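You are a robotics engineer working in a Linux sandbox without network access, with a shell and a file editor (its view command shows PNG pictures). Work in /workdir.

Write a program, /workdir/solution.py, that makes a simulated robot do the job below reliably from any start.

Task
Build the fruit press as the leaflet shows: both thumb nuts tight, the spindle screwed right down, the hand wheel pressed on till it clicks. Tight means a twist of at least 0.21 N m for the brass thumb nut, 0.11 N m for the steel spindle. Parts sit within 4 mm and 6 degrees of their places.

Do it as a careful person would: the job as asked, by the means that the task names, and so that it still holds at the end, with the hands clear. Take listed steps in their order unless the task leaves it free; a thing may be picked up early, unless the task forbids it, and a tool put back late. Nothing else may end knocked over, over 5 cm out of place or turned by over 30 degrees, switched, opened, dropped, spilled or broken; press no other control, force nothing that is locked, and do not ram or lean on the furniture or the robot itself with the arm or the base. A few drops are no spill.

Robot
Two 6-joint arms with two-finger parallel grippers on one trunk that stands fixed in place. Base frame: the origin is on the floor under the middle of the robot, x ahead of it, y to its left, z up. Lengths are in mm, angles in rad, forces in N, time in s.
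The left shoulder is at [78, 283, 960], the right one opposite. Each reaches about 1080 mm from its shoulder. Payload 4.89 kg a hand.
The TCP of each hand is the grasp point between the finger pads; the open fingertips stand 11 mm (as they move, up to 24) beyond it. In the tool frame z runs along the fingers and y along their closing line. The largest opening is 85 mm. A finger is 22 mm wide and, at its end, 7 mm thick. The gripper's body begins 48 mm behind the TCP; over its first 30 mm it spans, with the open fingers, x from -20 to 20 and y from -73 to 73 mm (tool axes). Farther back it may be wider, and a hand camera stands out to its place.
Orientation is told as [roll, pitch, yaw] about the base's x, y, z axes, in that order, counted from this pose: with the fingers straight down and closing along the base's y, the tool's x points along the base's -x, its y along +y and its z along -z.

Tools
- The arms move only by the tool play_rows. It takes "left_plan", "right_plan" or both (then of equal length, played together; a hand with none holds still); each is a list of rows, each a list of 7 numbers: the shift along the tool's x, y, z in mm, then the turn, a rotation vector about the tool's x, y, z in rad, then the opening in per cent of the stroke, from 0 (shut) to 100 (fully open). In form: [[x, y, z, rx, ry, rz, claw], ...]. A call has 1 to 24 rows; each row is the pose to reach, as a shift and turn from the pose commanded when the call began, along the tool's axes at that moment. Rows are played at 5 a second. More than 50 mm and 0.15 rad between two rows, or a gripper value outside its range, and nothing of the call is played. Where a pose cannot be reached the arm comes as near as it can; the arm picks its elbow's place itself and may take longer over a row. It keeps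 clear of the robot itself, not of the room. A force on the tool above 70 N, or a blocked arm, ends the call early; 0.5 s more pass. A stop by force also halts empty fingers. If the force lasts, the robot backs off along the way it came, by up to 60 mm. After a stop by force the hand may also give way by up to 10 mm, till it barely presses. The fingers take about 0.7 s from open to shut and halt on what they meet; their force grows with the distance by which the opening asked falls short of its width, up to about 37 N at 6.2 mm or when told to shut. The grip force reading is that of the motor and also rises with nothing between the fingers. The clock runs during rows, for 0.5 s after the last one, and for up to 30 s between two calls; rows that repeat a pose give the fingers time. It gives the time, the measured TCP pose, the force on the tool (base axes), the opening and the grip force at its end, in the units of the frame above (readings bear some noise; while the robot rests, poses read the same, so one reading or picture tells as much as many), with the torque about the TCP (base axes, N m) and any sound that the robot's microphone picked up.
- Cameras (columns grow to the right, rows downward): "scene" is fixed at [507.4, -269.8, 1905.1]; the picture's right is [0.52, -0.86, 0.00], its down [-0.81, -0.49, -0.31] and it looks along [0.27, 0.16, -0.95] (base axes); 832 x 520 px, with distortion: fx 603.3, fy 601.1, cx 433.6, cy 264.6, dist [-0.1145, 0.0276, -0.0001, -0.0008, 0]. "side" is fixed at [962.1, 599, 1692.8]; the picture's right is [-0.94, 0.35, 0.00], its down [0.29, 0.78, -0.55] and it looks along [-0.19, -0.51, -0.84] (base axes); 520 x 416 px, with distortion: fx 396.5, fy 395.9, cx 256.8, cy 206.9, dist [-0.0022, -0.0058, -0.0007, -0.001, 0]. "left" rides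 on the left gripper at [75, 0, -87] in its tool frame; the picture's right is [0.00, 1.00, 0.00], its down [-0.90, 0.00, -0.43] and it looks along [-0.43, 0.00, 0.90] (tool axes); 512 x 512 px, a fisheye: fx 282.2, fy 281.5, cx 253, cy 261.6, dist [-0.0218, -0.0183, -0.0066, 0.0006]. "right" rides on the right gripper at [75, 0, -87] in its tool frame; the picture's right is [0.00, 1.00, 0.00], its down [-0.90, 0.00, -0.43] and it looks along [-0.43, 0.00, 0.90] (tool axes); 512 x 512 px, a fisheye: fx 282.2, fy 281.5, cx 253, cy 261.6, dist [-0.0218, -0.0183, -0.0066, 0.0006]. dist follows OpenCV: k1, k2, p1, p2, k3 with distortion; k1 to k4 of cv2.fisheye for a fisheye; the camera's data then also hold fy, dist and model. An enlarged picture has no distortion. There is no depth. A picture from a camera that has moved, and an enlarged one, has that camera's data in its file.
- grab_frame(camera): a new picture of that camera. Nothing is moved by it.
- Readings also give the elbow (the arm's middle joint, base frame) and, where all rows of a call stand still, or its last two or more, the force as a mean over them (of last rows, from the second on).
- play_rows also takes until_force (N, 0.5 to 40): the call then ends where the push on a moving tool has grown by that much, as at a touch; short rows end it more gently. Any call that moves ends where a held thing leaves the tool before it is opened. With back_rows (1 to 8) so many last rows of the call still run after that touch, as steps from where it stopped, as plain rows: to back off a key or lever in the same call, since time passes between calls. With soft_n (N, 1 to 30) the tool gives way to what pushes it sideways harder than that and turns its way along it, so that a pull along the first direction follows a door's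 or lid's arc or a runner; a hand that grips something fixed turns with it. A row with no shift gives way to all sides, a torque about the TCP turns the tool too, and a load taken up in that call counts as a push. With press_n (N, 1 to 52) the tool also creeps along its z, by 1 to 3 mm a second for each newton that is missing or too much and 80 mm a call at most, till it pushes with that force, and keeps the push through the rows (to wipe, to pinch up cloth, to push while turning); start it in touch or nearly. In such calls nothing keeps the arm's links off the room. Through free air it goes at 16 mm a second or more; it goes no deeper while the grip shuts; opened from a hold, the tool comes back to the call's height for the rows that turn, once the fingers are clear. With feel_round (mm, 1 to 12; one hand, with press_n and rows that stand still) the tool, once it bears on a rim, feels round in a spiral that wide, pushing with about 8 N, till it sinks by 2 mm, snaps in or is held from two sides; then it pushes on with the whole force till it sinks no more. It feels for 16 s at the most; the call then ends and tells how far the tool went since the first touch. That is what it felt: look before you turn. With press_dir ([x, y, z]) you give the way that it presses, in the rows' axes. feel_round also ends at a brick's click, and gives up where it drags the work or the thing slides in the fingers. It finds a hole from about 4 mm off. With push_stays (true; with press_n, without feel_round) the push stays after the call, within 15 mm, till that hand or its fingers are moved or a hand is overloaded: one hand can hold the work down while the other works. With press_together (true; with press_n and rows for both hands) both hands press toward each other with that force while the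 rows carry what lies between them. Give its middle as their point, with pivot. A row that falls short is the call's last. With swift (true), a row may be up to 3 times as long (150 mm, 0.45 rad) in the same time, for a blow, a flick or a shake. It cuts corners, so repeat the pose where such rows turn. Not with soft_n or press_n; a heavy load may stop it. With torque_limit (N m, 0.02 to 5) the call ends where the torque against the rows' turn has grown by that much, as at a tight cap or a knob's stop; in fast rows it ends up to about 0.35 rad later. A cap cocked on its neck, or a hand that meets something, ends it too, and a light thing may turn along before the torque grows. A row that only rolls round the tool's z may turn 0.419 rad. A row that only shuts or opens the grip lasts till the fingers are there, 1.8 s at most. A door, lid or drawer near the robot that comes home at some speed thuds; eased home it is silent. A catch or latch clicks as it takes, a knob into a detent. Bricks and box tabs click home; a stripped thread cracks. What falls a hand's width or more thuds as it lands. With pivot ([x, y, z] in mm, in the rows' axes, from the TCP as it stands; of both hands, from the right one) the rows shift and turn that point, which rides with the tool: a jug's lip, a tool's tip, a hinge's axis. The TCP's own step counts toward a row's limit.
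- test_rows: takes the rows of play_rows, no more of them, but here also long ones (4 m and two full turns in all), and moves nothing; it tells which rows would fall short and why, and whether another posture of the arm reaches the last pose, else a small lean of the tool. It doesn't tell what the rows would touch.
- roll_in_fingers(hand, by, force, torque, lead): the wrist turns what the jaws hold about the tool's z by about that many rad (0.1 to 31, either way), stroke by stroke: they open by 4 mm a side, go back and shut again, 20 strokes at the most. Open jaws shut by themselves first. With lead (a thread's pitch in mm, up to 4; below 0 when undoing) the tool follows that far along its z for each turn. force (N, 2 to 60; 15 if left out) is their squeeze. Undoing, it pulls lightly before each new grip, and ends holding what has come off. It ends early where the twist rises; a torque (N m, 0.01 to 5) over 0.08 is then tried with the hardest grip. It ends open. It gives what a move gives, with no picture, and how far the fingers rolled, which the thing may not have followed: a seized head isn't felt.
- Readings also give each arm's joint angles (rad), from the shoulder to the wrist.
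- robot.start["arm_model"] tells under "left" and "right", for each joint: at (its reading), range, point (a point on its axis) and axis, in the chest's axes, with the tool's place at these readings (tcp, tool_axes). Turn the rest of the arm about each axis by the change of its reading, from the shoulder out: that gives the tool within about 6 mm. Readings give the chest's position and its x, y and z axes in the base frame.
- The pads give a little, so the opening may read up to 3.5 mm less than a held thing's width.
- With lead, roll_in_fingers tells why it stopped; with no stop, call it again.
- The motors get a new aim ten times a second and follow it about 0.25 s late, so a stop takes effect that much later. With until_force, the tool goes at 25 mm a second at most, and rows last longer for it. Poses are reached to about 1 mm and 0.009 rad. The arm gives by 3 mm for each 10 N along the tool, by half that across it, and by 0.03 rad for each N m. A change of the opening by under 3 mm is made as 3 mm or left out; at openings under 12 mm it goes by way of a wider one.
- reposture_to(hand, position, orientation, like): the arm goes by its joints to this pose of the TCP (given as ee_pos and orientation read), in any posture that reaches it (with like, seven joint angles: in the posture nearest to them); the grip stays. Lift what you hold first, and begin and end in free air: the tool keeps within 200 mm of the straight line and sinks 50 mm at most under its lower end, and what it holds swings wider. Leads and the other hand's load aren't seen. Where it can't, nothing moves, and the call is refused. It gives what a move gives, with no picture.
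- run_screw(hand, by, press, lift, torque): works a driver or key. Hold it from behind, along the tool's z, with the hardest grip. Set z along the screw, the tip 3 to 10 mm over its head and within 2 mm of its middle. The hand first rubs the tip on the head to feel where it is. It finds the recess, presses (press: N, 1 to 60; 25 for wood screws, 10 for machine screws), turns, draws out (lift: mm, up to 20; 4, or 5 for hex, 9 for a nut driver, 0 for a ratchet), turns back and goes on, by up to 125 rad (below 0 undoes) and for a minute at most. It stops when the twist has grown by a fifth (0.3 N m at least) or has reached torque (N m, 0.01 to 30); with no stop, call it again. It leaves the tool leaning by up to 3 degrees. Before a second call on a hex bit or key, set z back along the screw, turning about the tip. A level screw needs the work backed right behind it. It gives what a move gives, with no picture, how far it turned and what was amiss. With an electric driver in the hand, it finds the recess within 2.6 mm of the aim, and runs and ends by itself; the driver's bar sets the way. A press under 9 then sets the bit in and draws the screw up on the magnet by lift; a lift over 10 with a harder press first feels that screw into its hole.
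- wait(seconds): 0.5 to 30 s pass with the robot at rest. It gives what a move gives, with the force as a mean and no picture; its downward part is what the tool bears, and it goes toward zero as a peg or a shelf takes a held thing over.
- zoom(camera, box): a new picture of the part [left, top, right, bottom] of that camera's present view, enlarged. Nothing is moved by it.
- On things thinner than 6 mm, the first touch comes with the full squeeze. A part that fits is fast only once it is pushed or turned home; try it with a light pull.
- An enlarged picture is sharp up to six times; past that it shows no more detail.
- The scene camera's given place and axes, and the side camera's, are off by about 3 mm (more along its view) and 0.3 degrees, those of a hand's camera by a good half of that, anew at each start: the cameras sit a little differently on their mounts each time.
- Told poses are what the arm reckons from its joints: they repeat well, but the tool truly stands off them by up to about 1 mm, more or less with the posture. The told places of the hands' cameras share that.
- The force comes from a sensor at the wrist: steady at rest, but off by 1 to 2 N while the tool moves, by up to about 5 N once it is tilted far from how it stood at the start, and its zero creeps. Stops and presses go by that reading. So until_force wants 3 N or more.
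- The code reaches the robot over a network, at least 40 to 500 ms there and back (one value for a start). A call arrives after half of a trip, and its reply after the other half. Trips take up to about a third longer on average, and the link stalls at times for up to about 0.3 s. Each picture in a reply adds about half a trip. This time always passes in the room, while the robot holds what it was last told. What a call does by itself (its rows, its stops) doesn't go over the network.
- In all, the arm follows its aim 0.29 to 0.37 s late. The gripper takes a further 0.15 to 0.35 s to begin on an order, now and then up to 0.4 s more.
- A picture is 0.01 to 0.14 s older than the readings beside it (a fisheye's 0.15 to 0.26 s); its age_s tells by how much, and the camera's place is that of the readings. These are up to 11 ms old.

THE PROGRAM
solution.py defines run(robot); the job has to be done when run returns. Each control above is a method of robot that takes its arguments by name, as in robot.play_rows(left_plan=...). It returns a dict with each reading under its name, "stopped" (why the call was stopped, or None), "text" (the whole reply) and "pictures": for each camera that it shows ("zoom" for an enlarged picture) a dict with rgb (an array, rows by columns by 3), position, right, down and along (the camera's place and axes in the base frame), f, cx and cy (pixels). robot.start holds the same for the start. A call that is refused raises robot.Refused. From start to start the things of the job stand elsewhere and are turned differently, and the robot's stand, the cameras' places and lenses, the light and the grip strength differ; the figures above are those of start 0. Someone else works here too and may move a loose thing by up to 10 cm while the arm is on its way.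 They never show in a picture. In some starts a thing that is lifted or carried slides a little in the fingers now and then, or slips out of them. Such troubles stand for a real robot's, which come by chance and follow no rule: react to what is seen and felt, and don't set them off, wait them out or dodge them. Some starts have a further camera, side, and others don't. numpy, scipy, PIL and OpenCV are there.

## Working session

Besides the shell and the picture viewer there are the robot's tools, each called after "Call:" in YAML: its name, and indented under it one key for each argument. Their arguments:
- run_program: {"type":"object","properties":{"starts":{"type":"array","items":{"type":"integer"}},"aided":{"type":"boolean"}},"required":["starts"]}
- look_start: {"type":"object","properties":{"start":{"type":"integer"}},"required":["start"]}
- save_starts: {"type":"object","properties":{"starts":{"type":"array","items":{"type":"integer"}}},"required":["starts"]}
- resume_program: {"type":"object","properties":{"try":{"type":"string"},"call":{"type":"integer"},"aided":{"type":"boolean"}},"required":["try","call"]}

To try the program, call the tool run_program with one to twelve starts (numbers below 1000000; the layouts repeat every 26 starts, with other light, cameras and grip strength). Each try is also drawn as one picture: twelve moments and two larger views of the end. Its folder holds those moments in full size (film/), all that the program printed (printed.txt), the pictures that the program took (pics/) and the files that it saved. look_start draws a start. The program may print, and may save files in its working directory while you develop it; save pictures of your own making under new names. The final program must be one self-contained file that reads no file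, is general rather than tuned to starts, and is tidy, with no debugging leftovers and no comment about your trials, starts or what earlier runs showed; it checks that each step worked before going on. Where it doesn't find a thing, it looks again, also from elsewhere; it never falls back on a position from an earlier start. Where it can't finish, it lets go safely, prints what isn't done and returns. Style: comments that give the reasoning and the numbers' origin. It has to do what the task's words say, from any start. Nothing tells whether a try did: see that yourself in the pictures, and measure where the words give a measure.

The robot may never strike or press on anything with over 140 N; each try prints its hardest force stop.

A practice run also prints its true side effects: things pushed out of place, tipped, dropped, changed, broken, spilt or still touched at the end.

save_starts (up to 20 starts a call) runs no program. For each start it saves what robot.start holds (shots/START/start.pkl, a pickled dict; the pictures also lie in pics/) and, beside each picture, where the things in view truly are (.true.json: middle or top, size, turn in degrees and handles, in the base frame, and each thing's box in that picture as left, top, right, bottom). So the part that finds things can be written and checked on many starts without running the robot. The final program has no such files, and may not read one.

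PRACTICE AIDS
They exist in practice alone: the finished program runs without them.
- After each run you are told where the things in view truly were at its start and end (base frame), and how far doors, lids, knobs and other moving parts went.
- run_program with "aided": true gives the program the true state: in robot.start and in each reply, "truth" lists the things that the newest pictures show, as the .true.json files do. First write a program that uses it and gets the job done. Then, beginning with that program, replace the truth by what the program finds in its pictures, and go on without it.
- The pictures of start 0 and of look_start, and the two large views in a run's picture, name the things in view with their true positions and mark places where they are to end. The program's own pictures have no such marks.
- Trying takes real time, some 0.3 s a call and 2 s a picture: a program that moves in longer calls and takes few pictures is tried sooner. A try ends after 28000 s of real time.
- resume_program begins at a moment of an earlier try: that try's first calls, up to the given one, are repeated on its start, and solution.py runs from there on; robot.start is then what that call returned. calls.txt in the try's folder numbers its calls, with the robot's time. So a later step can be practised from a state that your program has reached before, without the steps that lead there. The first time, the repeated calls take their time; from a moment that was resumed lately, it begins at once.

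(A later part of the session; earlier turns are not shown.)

```bash
cd /workdir && cat src/50_bench.py
```

```text
# ---------------------------------------------------------------- what stands on the table

def resting(kind, degrees, spin=0.0, height=0.0):
    """A part spun about its axis and tipped toward x, its lowest point at a height over the origin."""
    T = pose(turn=np.radians(degrees) * Y) @ pose(turn=spin * Z)
    points = carry(T, SHAPES[kind].edges[:, :3])
    return shifted(T, height * Z - np.r_[(points.min(0) + points.max(0))[:2] / 2, points[:, 2].min()])


# The ways that parts rest on a flat top, the likeliest first; all others only stand. The spindle lies on its
# collar, or on the collar's edge and its tip; the plate on its disc's edge and its stem. A stave may lie with
# one end on something, or with both.
STANDING, UPSIDE_DOWN = np.eye(4), resting("nut", 180)
RESTS = collections.defaultdict(lambda: [STANDING], {
    "spindle": [resting("spindle", 90), resting("spindle", 77)],
    "plate": [STANDING, resting("plate", 109)],
    "nut": [STANDING, resting("nut", 90)],
    "stave": [resting("stave", 90, np.pi / 2), resting("stave", 90), STANDING, resting("stave", 72, np.pi / 2),
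              resting("stave", 72, np.pi / 2, RACK_H), resting("stave", 50, np.pi / 2, RACK_H / 2),
              resting("stave", 72, 0, RACK_H)],
})
# The share of its edges that a thing must show. Bare table gives under 0.2, clutter up to 0.4.
SEEN, FOUND = 0.3, 0.43
BALL = 58.0         # the radius of the arm's wrist joints


class Thing:
    def __init__(self, kind, T):
        self.kind, self.shape, self.T = kind, SHAPES[kind], T
        self.holder = None      # the rack or block that it stands in, or the pan once it is fitted
        self.astray = False     # it may not be where T says
        self.dropped = False    # it has slipped out of the fingers
        self.balks = 0          # how often it could not be taken
        self.trip = []          # the pose and holder that it was last taken from, and those that it was meant for

    @property
    def fitted(self):
        return self.holder is not None and self.holder.kind == "pan"

    @property
    def fallen(self):
        """Whether it lies, or may: a dropped stave or nut comes to rest in ways that look alike from afar."""
        return tilt_of(self.T) > 0.2 or self.dropped and self.kind in ("stave", "nut")

    @property
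    def middle(self):
        return carry(self.T, np.mean(self.shape.bounds, 0))


def alike(shape, T):
    """The poses that look like T; for a round part, one every 15 degrees. A stave's ends are alike too."""
    step = shape.period or np.pi / 12
    ends = [T, T @ pose(STAVE_H * Z, X * np.pi)] if shape is SHAPES["stave"] else [T]
    return [end @ upright(0, 0, 0, step * k) for end in ends for k in range(round(2 * np.pi / step))]


def enlarged(robot, camera):
    """The table's region in a fixed camera's enlarged pictures, at about 1 mm a pixel."""
    lens = robot.start["pictures"][camera]
    frame = np.array(lens["rgb"].shape[1::-1])
    xs, ys = np.meshgrid(np.arange(540, 1260, 30), np.arange(-800, 640, 30))
    local = carry(inverse(camera_pose(lens)), np.c_[xs.ravel(), ys.ravel(), np.full(xs.size, TABLE_Z)])
    local = local[length(local[:, :2]) < 1.1 * local[:, 2]]
    matrix = np.array([[lens["f"], 0, lens["cx"]], [0, lens["fy"], lens["cy"]], [0, 0, 1]])
    pixels = cv2.projectPoints(local, np.zeros(3), np.zeros(3), matrix, np.array(lens["dist"], float))[0][:, 0]
    pixels = pixels[((pixels > 0) & (pixels < frame)).all(1)]
    size = frame * min(1, 0.9 * lens["f"] / np.median(local[:, 2]))
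    low = np.minimum(pixels.min(0), frame - size)
    high = np.maximum(low, pixels.max(0) - size)
    corners = itertools.product(*(np.linspace(a, b, int(np.ceil((b - a) / (0.9 * s))) + 1)
                                  for a, b, s in zip(low, high, size)))
    boxes = [[int(edge) for edge in (*corner, *(corner + size))] for corner in corners
             if (np.abs(pixels - corner - size / 2) < 0.45 * size).all(1).any()]
    return stitch([robot.zoom(camera=camera, box=box)["pictures"]["zoom"] for box in boxes])


def search(view, shape, rests, low, high, yaws=None, cell=2.0):
    """The best pose of a shape resting between low and high, and the share of its edges that show."""
    if shape is SHAPES["spindle"]:
        T, quality = spot_ribbed(view, shape, rests[0], low, high)
        if quality < SEEN:
            return None, quality
        place = T @ inverse(rests[0])       # its edges then tell how it rests
        return best_of(fit(view, shape, place @ rest, [3, 3, 0, 0, 0, 0.08], place) for rest in rests)[0], quality
    best = None, 0.0
    for rest in rests:
        reach = length(carry(rest, shape.edges[:, :3])[:, :2]).max()
        turn = min(0.15, 4 * cell / reach) if shape.period or rest is not STANDING else 0
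        for rank, T in enumerate(spot(view, shape, rest, low, high, yaws, cell)):
            T, quality = fit(view, shape, T, [3 * cell, 3 * cell, 0, 0, 0, turn], pose((T @ inverse(rest))[:3, 3]))
            # The poorer matches of the coarse search, and the less likely rests, more often fit by chance.
            best = best_of([best, (T, quality * view.weight(shape, T) - 0.02 * rank - 0.05 * (rest is not rests[0]))])
    return best


class Bench:
    """The table and the things on it."""

    def __init__(self):
        self.table = None
        self.things = []
        self.tried = collections.Counter()      # how often a thing was gone for with an arm and a grip

    def all(self, kind):
        return [thing for thing in self.things if thing.kind == kind]

    def one(self, kind):
        return self.all(kind)[0]

    def loose(self, kind):
        return [thing for thing in self.all(kind) if not thing.fitted]

    def shapes(self, *but, near=None):
        return [(thing.shape, thing.T) for thing in self.things
                if thing not in but and (near is None or length(thing.middle[:2] - near[:2]) < 260)]

    def add(self, kind, T, holder=None):
        self.things.append(Thing(kind, T))
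        self.things[-1].holder = holder
        return self.things[-1]

    def put(self, thing, T):
        """Moves a thing in the plan, with all that stands in it."""
        for other in self.things:
            if other.holder is thing:
                self.put(other, T @ inverse(thing.T) @ other.T)
        thing.T = T

    def holes(self, thing):
        """The free holes that a thing could stand in, each with its rack or block."""
        holder, places = {"stave": ("rack", RACK_SLOTS), "spindle": ("block", [BLOCK_HOLE])}.get(thing.kind, (None, []))
        taken = [other.T for other in self.all(thing.kind) if other is not thing and other.holder and not other.astray]
        return [(stand.T @ place, stand) for stand in self.all(holder) for place in places
                if not stand.astray and all(apart(stand.T @ place, T) > 10 for T in taken)]

    def on_table(self, points, margin):
        return (np.abs(carry(inverse(self.table), points)[..., :2]) < TABLE_HALF - margin).all()

    # -- finding things

    def region(self, view):
        """The corners of the part of the table that a view covers."""
        low, high = self.table[:2, 3] - TABLE_HALF + 12, self.table[:2, 3] + TABLE_HALF - 12
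        if view.tool is None:
            return low, high
        return np.maximum(low, view.eye[:2] - 300), np.minimum(high, view.eye[:2] + 380)

    def blanked(self, view, but):
        return view.without(self.shapes(*but) + view.blockers + [(SHAPES["table"], self.table)])

    def find(self, view, kind, rests, low, high, but=()):
        """The likeliest pose of one more thing of this kind on the table, and the share of its edges that show."""
        yaws = np.arange(-0.6, 0.6, 0.03) if kind == "print" else None        # the leaflet faces the robot
        cell = 1.0 if max(high - low) < 100 else {"print": 4.0, "pan": 4.0}.get(kind, 2.0)
        T, quality = search(self.blanked(view, but), SHAPES[kind], rests, low, high, yaws, cell)
        note("find", kind, T, quality)
        return T, quality

    def find_stave(self, view, thing, lost, low, high):
        """As find_again. A stave may lean on things or stand on a rack, so it is fitted in all six ways."""
        shape, others = thing.shape, self.shapes(*lost)
        view = self.blanked(view, [*lost, *self.all("rack"), self.one("pan")])
        near_oak = view.without([])
        near_oak.known *= cv2.blur(view.oak * view.known, (int(12 / view.pixel_size(thing.middle)) + 1,) * 2) > 0.1

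        def rated(T, quality, rack=None):
            """Less for a pose that has the wrong colour, that floats, or that cuts into something."""
            skin = carry(T, shape.skin)
            rooms = [skin[:, 2].min() - TABLE_Z] + [other.distance(carry(inverse(at), skin), 9) for other, at in others]
            quality = quality * view.weight(shape, T, others) - 0.4 * (1 - view.oak_share(T))
            return T, quality - 0.04 * max(0, abs(min(rooms)) - 2) * (rack is None), rack

        def within(T):
            return (np.abs(T[:2, 3] - (low + high) / 2) < (high - low) / 2 + 40).all()

        found = [rated(*fit(view, shape, T, [6, 6, 0, 0, 0, 0.15], pose(carry(T, STAVE_H / 2 * Z)), others))
                 for rest in RESTS["stave"] for T in spot(near_oak, shape, rest, low, high, count=4)]
        for rack, slot, lean in itertools.product(self.all("rack"), RACK_SLOTS, (-0.54, -0.36, -0.18, 0, 0.18, 0.36, 0.54)):
            on_top = rack.T @ pose((0, slot[1, 3], RACK_H + 4 * abs(lean)), lean * X)
            if within(on_top):
                found.append(rated(*fit(view, shape, on_top, [16, 21, 0, 0.09, 0, 0.2], others=others)))
        for T, quality, _ in sorted(found, key=lambda entry: -entry[1])[:8]:
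            for scale in (1, 0.5, 0.3):     # it is least sure along the line of sight
                frame = pose(carry(T, STAVE_H / 2 * Z))
                along = unit(frame[:3, 3] - view.eye)
                across = unit(np.cross(view.camera[:3, 1], along))
                frame[:3, :3] = np.c_[across, np.cross(along, across), along]
                T, quality = fit(view, shape, T, scale * np.array([3, 3, 14, 0.2, 0.2, 0.08]), frame, others)
            found.append(rated(T, quality - 0.05))      # with more freedom anything fits better
        for (slot, rack), lean in itertools.product(self.holes(thing), (-0.16, -0.08, 0, 0.08, 0.16)):
            if within(slot):
                T, quality = fit(view, shape, slot @ pose(turn=lean * X), [4, 4, 0, 0.04, 0.02, 0.03], others=others)
                found.append(rated(T, quality + 0.05, rack))
        T, quality, rack = best_of(found)
        note("find stave", T, quality, rack is not None, view.oak_share(T))
        return max(alike(shape, T), key=lambda T: T[2, 2]), quality, rack

    def find_again(self, view, thing, lost, low, high):
        """As find, for a known thing that may have fallen; also gives the holder that it then stands in."""
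        if thing.kind == "stave":
            return self.find_stave(view, thing, lost, low, high)
        contents = [other for other in self.things if other.holder is thing]
        T, quality = self.find(view, thing.kind, RESTS[thing.kind], low, high, lost + contents)
        if T is not None and contents:      # of the poses that look alike, this one keeps them in the right holes
            T = max(alike(thing.shape, T), key=lambda T: (T * thing.T)[:3, :3].sum())
        return T, quality, None

    def survey(self, views):
        """Finds everything, the large things first; takes further views only while something is missing."""
        missing = ["pan", "full rack", "full rack", "ring", "hoop", "bar", "print", "wheel", "plate", "block",
                   "nut", "nut", "spindle"]
        for view in views:
            if self.table is None:
                # The table stands square before the robot, its front edge within arm's reach.
                T, quality = search(view, SHAPES["table"], [STANDING], (800, -400), (1200, 400), [0], 5.0)
                if quality < SEEN:
                    continue
                self.table = T
            missing = [kind for kind in missing if not self._enter(view, kind)]
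            if not missing:
                return
        if missing != ["print"]:
            raise Trouble("not found on the table: " + ", ".join(missing))

    def _enter(self, view, kind):
        if kind == "spindle":
            for block in self.all("block"):
                T, quality = fit(view, SHAPES[kind], block.T @ BLOCK_HOLE, [3, 3, 0, 0, 0, 0], others=self.shapes())
                note("spindle in block", quality)
                if quality > FOUND:
                    return self.add(kind, block.T @ BLOCK_HOLE, block)
        T, quality = self.find(view, kind, RESTS[kind][:1], *self.region(view))
        if quality < (SEEN if kind == "print" else FOUND):
            return None
        if kind == "full rack":
            rack = self.add("rack", T)
            return [self.add("stave", T @ slot, rack) for slot in RACK_SLOTS]
        return self.add("leaflet" if kind == "print" else kind, T)

    def resurvey(self, views):
        """Finds again whatever is astray or no longer shows in its place, the large things first."""
        lost = None
        for view in views:
            if lost is None:
                lost = [thing for thing in self.things if thing.astray or not self._stays(view, thing)]
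            for thing in sorted(lost, key=lambda thing: -np.ptp(thing.shape.hull, axis=0)[:2].max()):
                if self._relocate(view, thing, lost):
                    lost.remove(thing)
            note("lost", [thing.kind for thing in lost])
            if not lost:
                return
        for thing in lost:
            if thing.fitted:
                print(f"The {thing.kind} was felt to go home, but no camera shows it clearly.")
                thing.astray = False
        # A stave may lie hidden among the others; it is looked for again when they are gone.
        missing = [thing.kind for thing in lost if thing.astray and thing.kind != "stave"]
        if missing:
            raise Trouble("not found again: " + ", ".join(missing))

    def _match(self, view, thing, T):
        """The pose near T in which a thing shows best, and how well."""
        middle = carry(T, np.mean(thing.shape.bounds, 0))
        T, quality = fit(view, thing.shape, T, [6, 6, 0, 0, 0, 0.05], pose(middle), self.shapes(thing))
        if thing.kind == "stave":
            quality -= 0.4 * (1 - view.oak_share(T))
        keep(thing.kind, view, thing.shape, T, self.shapes(thing), quality, thing.T)
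        return T, quality

    def _stays(self, view, thing):
        """Whether a thing shows in its place. A rack that has slid along itself would, but its staves would not."""
        if thing.kind == "leaflet" or thing.holder:
            return True
        if thing.kind == "rack" and any(stave.astray and stave.holder is thing for stave in self.all("stave")):
            return False
        T, quality = self._match(view, thing, thing.T)
        return quality > FOUND and (thing.kind == "pan" or apart(T, thing.T) < 4.5)

    def _relocate(self, view, thing, lost):
        """Takes the best match of these: where it was or was bound for, a hole to stand in, the open table."""
        places = [(thing.T, thing.holder), *thing.trip[1:], *self.holes(thing)]
        matches = [(self._match(view, thing, T)[1], T, holder) for T, holder in places]
        T, quality, holder = self.find_again(view, thing, lost, *self.region(view))
        if thing.kind == "stave":       # so many poses are tried that one has to be clearly better than a known place
            matches.append((quality - 0.1 * (holder is None and quality > FOUND + 0.1), T, holder))
        elif T is not None and (apart(T, thing.T) > 3 or not thing.holder):
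            matches.append((quality, T, holder))
        quality, T, holder = max(matches, key=lambda match: match[0])
        if quality < FOUND:
            return False
        self.put(thing, T)
        thing.holder, thing.astray = holder, False
        return True

    # -- keeping clear

    def clearance(self, arm, T, gap, but=(), load=np.zeros((0, 3)), limit=20.0):
        """The room round the fingertips, and round the rest of the hand, its load's points and the wrist."""
        skin = gripper_shape(gap).skin
        tips = skin[:, 2] > -5
        groups = carry(T, skin[tips]), carry(T, np.vstack([skin[~tips], load])), arm.joints(T)
        things = [thing for thing in self.things if thing not in but]
        boxes = np.reshape([carry(thing.T, thing.shape.hull) for thing in things], (-1, 8, 3))
        lows, highs = boxes.min(1), boxes.max(1)
        rooms = []
        for points, radius in zip(groups, (0, 0, BALL)):
            low, high = points.min(0), points.max(0)
            room = min(limit + radius, low[2] - TABLE_Z)
            for k in np.nonzero(((lows < high + room) & (highs > low - room)).all(1))[0]:
                room = things[k].shape.distance(carry(inverse(things[k].T), points), room)
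            rooms.append(room - radius)
        return rooms[0], min(rooms[1:])
```

```bash
cd /workdir && cat src/60_plan.py
```

```text
# ---------------------------------------------------------------- choosing grips and ways

# Where each part may be pinched: the point between the pads, the way the camera looks, the width
# there, and the lowest that a fingertip may go. That is 2.5 mm over what the part stands on or,
# for the ring, over the pan's octagon; for the wheel over its spokes. Later entries are second
# choices: the shallow ones keep a leaning finger over the next stave, or the knuckles over the pan's rim.
PINCHES = {
    "ring": [((0, SLOT_R, 12), 0, 18, 7.6)],
    "stave": [*(((x, 0, STAVE_H - 13), 0, 8, STAVE_H - 27) for x in (0, -7, 7)),
              *(((0, y, STAVE_H - 13), np.pi / 2, 30, STAVE_H - 27) for y in (0, 9)),
              ((0, 0, STAVE_H - 5), 0, 8, STAVE_H - 11)],
    "lying stave": [((0, 0, STAVE_H - down), facing, width, None)
                    for down in (13, 5, 30, 47) for facing, width in ((0, 8), (np.pi / 2, 30))],
    "hoop": [((0, 51.3, 9), 0, 19, 2.5)],
    "plate": [((0, 0, PLATE_H - 14), 0, 18, PLATE_H - 30)],
    "bar": [((0, 0, 12), 0, 28, 2.5), ((0, 0, 15), 0, 28, 10.0)],
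    "nut": [((0, 0, 9.5), 0, 29, 3.0)],
    "spindle": [((0, 0, 45), 0, 26, COLLAR_LOW + 1.5)],
    "wheel": [((0, 0, 17), 0, 25, 10.0)],
}
LEANS = np.radians([0, 15, -15, 30, -30, 45, -45, 60, -60, 72, -72])
CROSSWISE = np.radians([90, -90, 108, -108, 125, -125])     # these serve only to lay a lying part elsewhere
SLACK = 10.0        # the fingers come and go this much wider than the part
LOOK_FROM = 60.0    # from this far back the camera sees a part over the fingertips
LEAVE_BY = 28.0     # and this far back the tips are well clear of it
CLEAR_TOP = TABLE_Z + PLATE_H + 12      # above every loose part, wherever someone may have put it
NO_WAY = 1e3


class Grip:
    """How a hand holds a part: the tool's pose in the part's frame."""

    def __init__(self, point, facing, width, depth, lean, slant, second):
        # A slanting pad dips a corner: it is 11 mm from its middle to its side.
        bite = np.clip((depth - 11 * np.sin(slant)) / np.cos(slant), -5.0 if depth < 3 else 1.0, 14.0)
        self.pose = pose(point) @ tool_axes(facing, lean) @ pose((bite - fingertip(width)) * Z)
        self.width, self.lean = width, lean
        self.cost = (lean / 0.5) ** 2 + 0.3 * (lean > 0) + 0.8 * second


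@functools.cache
def grips(kind, lying):
    """The grips in which the hand touches the part with nothing but its pads, the plainest first."""
    if kind == "nut" and lying:
        # It is turned over by two quarter turns, standing on its edge between them. Leaning by 60 degrees
        # and aimed over its middle, the pads cover its rim and stay 2 mm over the table at both ends of a turn.
        found = [Grip((0, 0, 15.5), 0, 29, 13.5, -np.pi / 3, np.pi / 3, False) for _ in range(2)]
        found.append(Grip((0, 0, 5), 0, 29, 3.0, 0.0, 0.0, False))      # to get it to where there is room for that
        for grip in found[1:]:
            grip.pose = inverse(UPSIDE_DOWN) @ grip.pose
        return found
    found = []
    pinches = PINCHES.get("lying " * lying + kind, PINCHES[kind])
    leans = [*LEANS, *CROSSWISE] if lying else LEANS
    for (rank, (point, facing, width, lowest)), lean in itertools.product(enumerate(pinches), leans):
        if lying:       # the fingertips keep 1.8 mm over the table
            rest = next(rest for rest in RESTS[kind] if rest is not STANDING)
            depth, slant = carry(rest, point[2] * Z)[2] - 1.8, abs(tilt_of(rest) - abs(lean))
        else:
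            depth, slant = point[2] - lowest, abs(lean)
        for flip in (0, np.pi) if point[0] or point[1] else (0,):
            grip = Grip(point, facing + flip, width, depth, lean, min(slant, 1.4), rank > 0)
            hand = gripper_shape(width + SLACK).skin
            if min(SHAPES[kind].distance(carry(back(grip.pose, by), hand), 3.0) for by in (0, 15, 30)) > 2:
                found.append(grip)
    return sorted(found, key=lambda grip: grip.cost)


def back(T, by):
    return T @ pose(-by * Z)


def reach_cost(arm, tool, rise, retreat):
    """How awkward it is for the arm to take this pose, to rise from it and to draw back from it."""
    if abs(tool[2, 1]) > 0.15 or tool[2, 2] > -0.25:    # the fingers close level and point down
        return NO_WAY
    if abs(arm.roll(tool)) > ROLL_LIMIT - 0.2:          # a closer look may ask for another turn
        return NO_WAY
    spare = min(arm.spare(T) for T in (tool, shifted(tool, rise * Z), back(tool, retreat)))
    return 4 * np.exp(-spare / 15) + 0.25 * abs(arm.roll(tool)) if spare > 5 else NO_WAY


def room_cost(bench, arm, thing, tool, width, rise):
    """How tight it is round the open hand on its way in and out, and round the shut one as it rises."""
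    checks = [(back(tool, by), width + SLACK) for by in (0, 15, 35, LOOK_FROM)]
    checks += [(shifted(tool, up * Z), width) for up in np.linspace(0, rise, int(rise / 15) + 2)[1:]]
    tips, rest = np.inf, np.inf
    for T, gap in checks:
        tips, rest = np.minimum((tips, rest), bench.clearance(arm, T, gap, (thing,), limit=12.0))
        if tips < 1.0 or rest < 2.5:
            return NO_WAY
    return 3 * np.exp(-tips / 1.5) + 14 * np.exp(-rest / 3.5) - 0.45    # nothing at the limit


def best_station(bench, arm, thing, T, grip, rise, limit, retreat=LEAVE_BY):
    """Of the poses that look like T the easiest with this grip, after its cost; None from limit on."""
    best = limit, None
    costs = [(reach_cost(arm, variant @ grip.pose, rise, retreat), variant) for variant in alike(thing.shape, T)]
    for cost, variant in sorted(costs, key=lambda pair: pair[0]):
        if cost + 0.3 < best[0]:        # a smaller gain is not worth the reckoning
            cost += room_cost(bench, arm, thing, variant @ grip.pose, grip.width, rise)
            best = min(best, (cost, variant), key=lambda pair: pair[0])
    return best


def depth_in(holder):
    """How deep things stand in a holder; in the pan it is the rim's height over the floor."""
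    return {"rack": RACK_H - 8, "block": BLOCK_H - 6, "pan": 13}.get(holder and holder.kind, 0)


def lift_of(thing):
    """How far a thing goes straight up to be free."""
    return depth_in(thing.holder) + 12


@dataclasses.dataclass
class Transfer:
    """One hand's way of bringing a thing from start to goal."""
    arm: Arm
    thing: Thing
    grip: Grip
    start: np.ndarray
    goal: np.ndarray

    def passable(self, bench, rise):
        """Whether there are routes to the thing, with it to the goal, and away from there."""
        arm, grip = self.arm, self.grip
        take, leave = self.start @ grip.pose, self.goal @ grip.pose
        legs = ((shifted(take, lift_of(self.thing) * Z), shifted(leave, rise * Z), grip.width, self.thing, inverse(grip.pose)),
                (arm.parking, back(take, LOOK_FROM), grip.width + SLACK),
                (arm.farthest(leave, -leave[:3, 2], LOOK_FROM), arm.parking, grip.width + SLACK))
        return all(plan_route(bench, arm, *leg) for leg in legs)


def plan_transfer(bench, arms, things, goal, rise, square=False):
    """The easiest Transfer of one of the things to a goal that it comes down on from rise above, or None.

    With square the tool's z must be the part's axis, as it has to be for screwing.
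    """
    best, ends, limit = None, {}, 40.0
    for rank, thing in enumerate(things):
        for grip, arm in itertools.product(grips(thing.kind, bool(tilt_of(thing.T) > 1)), arms):
            # The first things are preferred, and a way that has not failed yet.
            left = limit - grip.cost - 0.5 * rank - 2 * bench.tried[thing, arm, grip]
            if left <= 0 or square and grip.pose[2, 2] > -0.99:
                continue
            if (grip, arm) not in ends:
                ends[grip, arm] = best_station(bench, arm, thing, goal, grip, rise, limit - grip.cost)
            leave, end = ends[grip, arm]
            if end is not None and leave < left:
                take, start = best_station(bench, arm, thing, thing.T, grip, lift_of(thing), left - leave, LOOK_FROM)
                plan = Transfer(arm, thing, grip, start, end)
                if start is not None and plan.passable(bench, rise):
                    best, limit = plan, limit + take + leave - left
    note("cost", limit)
    return best


def plan_route(bench, arm, start, goal, gap, load=None, hold=None):
    """Waypoints to a goal: up, across at the lowest height that is clear, and down; None if there is no way."""
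    skin = carry(hold, load.shape.skin) if load else np.zeros((0, 3))
    outline = np.vstack([gripper_shape(gap).skin, skin])

    def room(T):
        return min(bench.clearance(arm, T, gap, [load], skin, 12.0))

    def free(waypoints, need):
        """A correction may have led the arm past its margins; on its way out of there they are waived."""
        poses = [T for A, B in zip(waypoints, waypoints[1:]) for T in arm.between(A, B, 10.0, 0.07)]
        reached = (arm.spare(T) > 3 for T in poses)
        if arm.spare(start) <= 3 < arm.spare(goal):
            reached = itertools.dropwhile(lambda fine: not fine, reached)
        return all(reached) and all(room(T) >= need for T in poses[::-1])

    def climb(T, z):
        """Straight up as far as the arm reaches, the rest of the way slanting toward its base."""
        rise = max(0, z - T[2, 3])
        return [T, arm.farthest(T, Z, rise), arm.within_reach(shifted(T, rise * Z), 6.0)]

    needs = [min(3.0, room(T) - 0.5) for T in (start, goal)]
    if apart(start, goal) < 40 and free([start, goal], min(needs)):
        return [goal]
    floor = max(T[2, 3] + CLEAR_TOP - carry(T, outline)[:, 2].min() for T in (start, goal))
    across = np.cross(unit((goal - start)[:3, 3] * [1, 1, 0]), Z)
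    for z in np.arange(floor, 1160, 15):
        up, down = climb(start, z), climb(goal, z)[::-1]
        if min(room(up[-1]), room(down[0])) < 11 or not (free(up, needs[0]) and free(down, needs[1])):
            continue
        line = arm.between(up[-1], down[0], 5.0, 0.05)
        detours = [[arm.within_reach(shifted(line[len(line) // 2], side * across))] for side in (0, 80, -80, 160, -160)]
        for via in [[], *detours]:
            if free([up[-1], *via, down[0]], 11.0):
                route = up + via + down
                return [B for A, B in zip(route, route[1:]) if not np.allclose(A, B, atol=0.01)]
    return None
```

```bash
cd /workdir && cat src/70_hands.py
```

```text
# ---------------------------------------------------------------- taking and placing

SURE = 0.38         # the share of its edges that a thing shows at the least from close by
# Where a part that lands on a rim is tried next: the mouths take it from about 1.3 mm off.
PECKS = [radius * heading(angle) for radius, count in ((1.4, 6), (2.8, 8), (4.4, 4))
         for angle in np.arange(count) * 2 * np.pi / count]
WIDE = ("pan", "ring", "hoop", "bar", "wheel", "rack")     # their size in a picture tells their distance


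def lean_of(T, goal):
    return np.arccos(np.clip(T[:3, 2] @ goal[:3, 2], -1, 1))


def reach_spare(arm, point, along=-Z):
    """The arm's spare length with the fingers at a point, pointing that way."""
    facing = unit((point - arm.base) * [1, 1, 0])
    side = unit(np.cross(facing, along))
    T = pose(point)
    T[:3, :3] = np.c_[np.cross(side, along), side, along]
    return arm.spare(T)


class Hands:
    """Both arms at work on the bench, one at a time."""

    def __init__(self, robot):
        self.robot = robot
        self.arms = [Arm(robot, side) for side in ("left", "right")]
        self.bench = Bench()

    def travel(self, arm, goal):
        """Goes to a goal, the other arm out of the way. It comes down feeling, for things may have been moved."""
        for other in self.arms:
            if other is not arm and apart(other.aim, other.parking) > 5 and goal is not arm.parking:
                self.travel(other, other.parking)
        route = plan_route(self.bench, arm, arm.aim, goal, max(arm.gap, arm.opening), arm.held, arm.hold)
        if route is None:
            raise Trouble(f"the {arm.side} arm has no clear way")
        if len(route) > 1 and route[-2][2, 3] > goal[2, 3] + 15:
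            arm.free_move(*route[:-1])
            arm.free_move(goal, mm=12, until_force=15)
        else:
            arm.free_move(*route)

    # -- looking

    def picture(self, arm, thing, margin, centre=Z, within=np.inf):
        """The hand's picture of a thing, or of its edges within a distance of a centre, and what may hide it."""
        others = self.bench.shapes(thing, near=thing.middle)
        eye = carry(arm.aim, arm.mount[:3, 3])
        points = in_sight(thing.shape, thing.T, eye, others + [(gripper_shape(arm.gap), arm.aim)])[0]
        points = points[length(points - centre) < within]
        return arm.look([points if len(points) > 11 else carry(thing.T, thing.shape.hull)], margin), others

    def sight(self, arm, thing, spans, centre=None, within=np.inf, level=False):
        """A thing's pose as the hand's camera sees it now; spans are along and about the base's axes.

        With level, the thing's known height sets the arm's right: it is told up to 2 mm off, and a
        slanting look turns that into an error to the side.
        """
        centre = thing.middle if centre is None else centre
        view, others = self.picture(arm, thing, 3 + max(spans), centre, within)
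        T, quality = fit(view, thing.shape, thing.T, spans, pose(centre), others)
        if thing.kind == "stave" and thing.holder:      # it may lean in its slot
            leaning = [T @ pose(-lean * pivot * Y, -lean * X) for lean in np.arange(-4, 5) * 0.042 for pivot in (0, 45, 90)]
            T, quality = refit(view, thing.shape, T, [1, 1.5, 0, 0.015, 0, 0.01], T, others, leaning)
        if level:
            freed, better = fit(view, thing.shape, T, [3, 3, 3, 0, 0, min(spans[5], 0.02)], pose(centre), others)
            if better > max(0.55, quality - 0.02):
                T, quality = freed, better
        keep(thing.kind, view, thing.shape, T, others, quality, thing.T)
        if quality < SURE:
            thing.astray = True
            raise Trouble(f"the {thing.kind} does not show where it should be")
        if level:
            arm.level(T[2, 3] - thing.T[2, 3])
            T[2, 3] = thing.T[2, 3]
        return T

    def sight_load(self, arm):
        """Measures how the load sits in the fingers; it may have slid or turned between the pads."""
        thing, level = arm.held, unit(arm.aim[:3, 0] * [1, 1, 0])
        thing.T = arm.aim @ arm.hold
        view, others = self.picture(arm, thing, 9)
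        slides = [(-drop * Z, turn) for drop in range(-6, 19, 3) for turn in (-0.05, 0, 0.05)]
        slides += [(0 * Z, turn) for turn in np.arange(-0.24, 0.25, 0.04)] + [(by * level, 0) for by in (-3.5, 3.5)]
        rivals = [shifted(arm.aim @ pose(turn=turn * Y) @ arm.hold, shift) for shift, turn in slides]
        # A turn is doubted: a slight one can lay two edges of a face that is seen edge-on onto one clear line.
        T, quality = refit(view, thing.shape, thing.T, [1.5, 1, 1.5, 0.015, 0.02, 0.02], arm.aim, others, rivals, 0.07)
        keep(thing.kind, view, thing.shape, T, others, quality, arm.aim @ arm.hold)
        if quality > SEEN:
            hold = inverse(arm.aim) @ T
            arm.slid += length((inverse(hold) - inverse(arm.hold))[:3, 3])
            thing.T, arm.hold = T, hold

    def hover(self, thing, distance, roll=0.0):
        """Brings the nearer hand over a thing, at least that far off, to look at it; gives its arm."""
        arm = max(self.arms, key=lambda arm: reach_spare(arm, thing.middle))
        facing = np.arctan2(*(thing.middle - arm.base)[1::-1])
        lean = np.clip((40 - reach_spare(arm, thing.middle + distance * Z)) / 400, 0, 0.6)
        arm.opening = FULL_GAP
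        for extra in range(0, 200, 20):
            tool = pose(thing.middle) @ tool_axes(facing, lean) @ pose(turn=roll * Z)
            tool = arm.within_reach(back(tool, distance + extra))
            if min(self.bench.clearance(arm, tool, FULL_GAP)) > 12:
                break
        self.travel(arm, tool)
        return arm

    def inspect(self, thing):
        """Finds a fallen part afresh from above: from afar, the way that it lies is easily mistaken."""
        if not thing.fallen:
            return
        best = None, FOUND, None, None
        for roll in (0, 1.3, -1.3):     # this swings the camera round to other sides of it
            view = self.hover(thing, 120, roll).look([carry(thing.T, thing.shape.hull)], 35)
            middle = thing.middle[:2]
            found = self.bench.find_again(view, thing, [thing], middle - 40, middle + 40)
            keep(thing.kind, view, thing.shape, thing.T if found[0] is None else found[0], [], found[1], thing.T)
            save_close(self, view, thing)
            best = best_of([best, (*found, view)])
            if best[1] > FOUND + 0.2 * (thing.kind == "stave"):     # a stave has many wrong ways to match in part
                break
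            thing.T = thing.T if best[0] is None else best[0]
        T, _, holder, view = best
        thing.astray = T is None
        if thing.astray:
            raise Trouble(f"the {thing.kind} does not lie where it seemed to")
        if thing.kind == "nut" and tilt_of(T) < 1:      # upside down it has the same outline, but its hub shows
            turned = fit(view, thing.shape, T @ UPSIDE_DOWN, [3, 3, 0, 0, 0, 0])[0]
            note("hub", fit(view, SHAPES["hub"], turned, [0.5, 0.5, 0, 0, 0, 0])[1])
            if fit(view, SHAPES["hub"], turned, [0.5, 0.5, 0, 0, 0, 0])[1] > SURE:
                T = turned
        thing.T, thing.holder = T, holder

    def confirm(self, arm, thing, goal, holder):
        """Checks in a picture that a thing sits at its goal, within the task's 4 mm and 6 degrees."""
        thing.T = goal
        view, others = self.picture(arm, thing, 10)
        turn = 0.03 if thing.shape.period else 0
        # A stave has 5 degrees of play in its slot, but its foot cannot go anywhere.
        snug = [1.5, 1.5, 1.5, 0.09 if thing.kind == "stave" else 0.02, 0.02, turn]
        rival = fit(view, thing.shape, goal, [4, 4, 13, 0, 0, 3 * turn], goal, others)[0]
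        T, quality = refit(view, thing.shape, goal, snug, goal, others, [rival])
        keep(thing.kind, view, thing.shape, T, others, quality, goal)
        thing.holder, thing.astray = holder, quality < SEEN
        if thing.astray:
            raise Trouble(f"the {thing.kind} does not show in its place")
        off = length((T - goal)[:3, 3])
        if off > 4 or length(turn_of(inverse(goal) @ T)) > 0.105:
            thing.T, thing.holder = T, None
            raise Trouble(f"the {thing.kind} sits {off:.1f} mm off its place")
        if thing.kind == "stave":
            thing.T = T

    # -- taking

    def approach(self, arm, thing, grip):
        """Brings the open fingers round a thing, measuring it on the way."""
        arm.width, arm.opening = grip.width, grip.width + SLACK
        tool = thing.T @ grip.pose
        self.travel(arm, arm.farthest(tool, -tool[:3, 2], LOOK_FROM))
        turn = 0.15 if thing.shape.period or abs(thing.T[2, 2]) < 0.9 else 0
        on_table = abs(thing.T[2, 3] - TABLE_Z) < 0.1
        thing.T = self.sight(arm, thing, [14, 14, 0, 0, 0, turn], level=on_table and thing.kind in WIDE)
        if arm.spare(thing.T @ grip.pose) < 1:
            raise Trouble(f"the {thing.kind} is not within this reach after all")
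        thing.astray = True             # until the fingers are safely round it
        arm.free_move(back(thing.T @ grip.pose, LEAVE_BY), mm=10, until_force=8)
        arm.free_move(thing.T @ grip.pose, mm=6, until_force=6)

    def take(self, plan):
        arm, thing, grip = plan.arm, plan.thing, plan.grip
        thing.T = plan.start
        self.bench.tried[thing, arm, grip] += 1
        self.approach(arm, thing, grip)
        arm.set_gap(0, 2)
        note("gripped", arm.gap, arm.force)
        if not arm.grips:
            raise Trouble(f"the fingers shut to {arm.gap:.0f} mm on the {thing.kind}")
        arm.held, arm.hold, arm.slid = thing, inverse(grip.pose), 0.0
        thing.trip = [(thing.T, thing.holder), (plan.goal, None)]
        rise = lift_of(thing)
        thing.holder, thing.astray, thing.dropped, thing.balks = None, False, False, 0
        arm.free_move(shifted(arm.aim, rise * Z), mm=6)

    # -- placing

    def bring(self, arm, goal, joint):
        """Holds the load over its goal; gives the goal as measured on the joint's gauge from there.

        The same camera sees the load and the gauge, so its own error and the arm's drop out.
        """
        gauge = joint.gauge
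        self.travel(arm, shifted(goal, joint.rise * Z) @ inverse(arm.hold) @ pose(joint.aside * Y))
        if not arm.grips:
            raise Trouble(f"the {arm.held.kind} slipped out of the fingers")
        self.sight_load(arm)
        if gauge is None:
            return goal
        span = 8 if gauge.kind == "pan" or gauge.fitted else 18     # a rack or block has been seen only from afar
        turn = span / 133 if gauge.shape.period and joint.within > 60 else 0
        T = self.sight(arm, gauge, [span, span, 0, 0, 0, turn], goal[:3, 3], joint.within, gauge.kind in ("ring", "rack"))
        change, whole = T @ inverse(gauge.T), gauge.holder or gauge
        self.bench.put(whole, change @ whole.T)
        return change @ goal

    def lower(self, arm, goal, height):
        """Lowers the load from a height over its goal till it bears; gives by how much it stopped short."""
        tool = goal @ inverse(arm.hold)
        arm.free_move(shifted(tool, height * Z), mm=10, until_force=8)
        arm.move(shifted(tool, -1.5 * Z), mm=2.5, until_force=8)
        short = arm.measured[2, 3] - tool[2, 3]
        note("lowered", arm.reply["stopped"], short, arm.force, arm.gap)
        if not arm.grips:
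            raise Trouble(f"the {arm.held.kind} slipped out of the fingers")
        return short

    def insert(self, arm, goal, joint):
        """Sets the load into its goal. If it lands on a rim, measures again and then tries round about."""
        # A slide along the line of sight hardly shows. On its rim a ring stops 6 mm short, a stave over 9.
        home = {"ring": 3.0, "stave": 6.0}.get(arm.held.kind, 4.0)
        for offsets in ([0 * Z], [0 * Z] + PECKS):
            goal = self.bring(arm, goal, joint)
            height = joint.rise - 6
            for offset in offsets:
                short = self.lower(arm, shifted(goal, goal[:3, :3] @ offset), height)
                if short < home:
                    arm.free_move(arm.measured)     # takes the strain off, which would flick a light part
                    return goal
                height = short + 3
                arm.free_move(shifted(arm.aim, 3 * Z), mm=3)
            arm.free_move(shifted(goal, joint.rise * Z) @ inverse(arm.hold), mm=8)
            if arm.slid > 6:        # what hangs by the fingertips would be knocked out of them
                break
        raise Trouble(f"the {arm.held.kind} stops {short:.0f} mm short of its place")

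    def let_go(self, arm):
        """Opens the fingers and draws them back. A load is astray until it has been seen again."""
        if arm.held:
            thing, arm.held = arm.held, None
            thing.T, thing.holder = (arm.measured @ arm.hold, None) if arm.grips else thing.trip[0]
            thing.astray, thing.dropped = True, not arm.grips
        arm.set_gap(arm.width + SLACK, 2)
        arm.free_move(arm.farthest(arm.aim, -arm.aim[:3, 2], LOOK_FROM), mm=12)

    def straighten(self, stave, goal):
        """Stands a stave upright that leans in its slot: shut fingertips bear on its top and draw it over."""
        best = 40.0, None
        for facing, lean, arm in itertools.product(np.arange(4) * np.pi / 4, LEANS[:5], self.arms):
            tip = pose((-9 * np.sign(lean), 0, -fingertip(0)))          # leaning, the tips touch with an edge
            touch = types.SimpleNamespace(pose=pose(STAVE_H * Z) @ tool_axes(facing, lean) @ tip, width=0)
            cost, end = best_station(self.bench, arm, stave, goal, touch, 12, best[0] - abs(lean))
            if end is not None:
                best = cost + abs(lean), (arm, end @ touch.pose)
        if best[1] is None:
            return
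        arm, tool = best[1]
        arm.opening = 0
        self.travel(arm, arm.farthest(tool, -tool[:3, 2], LOOK_FROM))
        self.confirm(arm, stave, goal, stave.holder)
        over = carry(goal, STAVE_H * Z) - carry(stave.T, STAVE_H * Z) + (stave.T - goal)[:3, 3]
        tool = shifted(tool, carry(stave.T, STAVE_H * Z) - carry(goal, STAVE_H * Z))
        arm.free_move(shifted(tool, 8 * Z), mm=10)
        arm.move(shifted(tool, -3 * Z), mm=1, until_force=3)
        note("touch", arm.reply["stopped"], arm.measured[2, 3] - tool[2, 3], arm.force, over)
        bearing = shifted(arm.aim, -1.2 * Z)        # the arm gives by that much at 4 N
        arm.move(bearing, shifted(bearing, over * [1, 1, 0]), mm=1)
        note("drawn", arm.force)
        arm.free_move(shifted(arm.aim, 6 * Z), mm=1.5)
        arm.free_move(arm.farthest(arm.aim, -arm.aim[:3, 2], LOOK_FROM), mm=12)
        self.confirm(arm, stave, goal, stave.holder)

    # -- fastening

    def screw(self, arm, thing, grip, joint, seat):
        """Turns a part, which stands on its thread, until it is down on its seat and takes the torque."""
        arm.held, thing.astray, tool = None, False, thing.T @ grip.pose
        if lean_of(arm.aim, tool) > 0.02 or length((arm.aim - tool)[:3, 3]) > 1.5:
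            arm.set_gap(arm.width + SLACK, 2)       # it has slid: the tool must turn about the part's own axis
            arm.free_move(tool, mm=2)
        for _ in range(8):
            # 19 rad is what a call gets through in its minute.
            reply = self.robot.roll_in_fingers(hand=arm.side, by=19, torque=joint.torque, lead=joint.lead)
            arm.heard(reply)
            arm.opening, before = arm.gap, thing.T[2, 3]
            thing.T[2, 3] = max(seat, before - joint.lead * reply["fingers rolled"] / (2 * np.pi))
            # The tool follows the lead only in part, so it is set on the part afresh each time.
            arm.free_move(shifted(thing.T @ grip.pose, 4 * Z))
            thing.T = self.sight(arm, thing, [1.5, 1.5, 6, 0, 0, 0])
            note("screwed", reply["stopped"], reply["fingers rolled"], thing.T[2, 3] - seat, before - thing.T[2, 3])
            if "torque asked" in (reply["stopped"] or "") and thing.T[2, 3] < seat + 1.8:
                return
            arm.free_move(thing.T @ grip.pose, mm=4)
        raise Trouble(f"the {thing.kind} did not come tight")

    def press(self, arm):
        """Pushes the load on till it clicks; push fits need up to 30 N."""
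        for force in (36, 48):
            arm.play([arm.aim] * 14, press_n=force)
            note("pressed", arm.measured @ arm.hold, arm.force, arm.reply.get("heard"))
            if any(sound in str(arm.reply.get("heard")) for sound in ("snap", "click")):
                return
        raise Trouble(f"the {arm.held.kind} did not click home")
```

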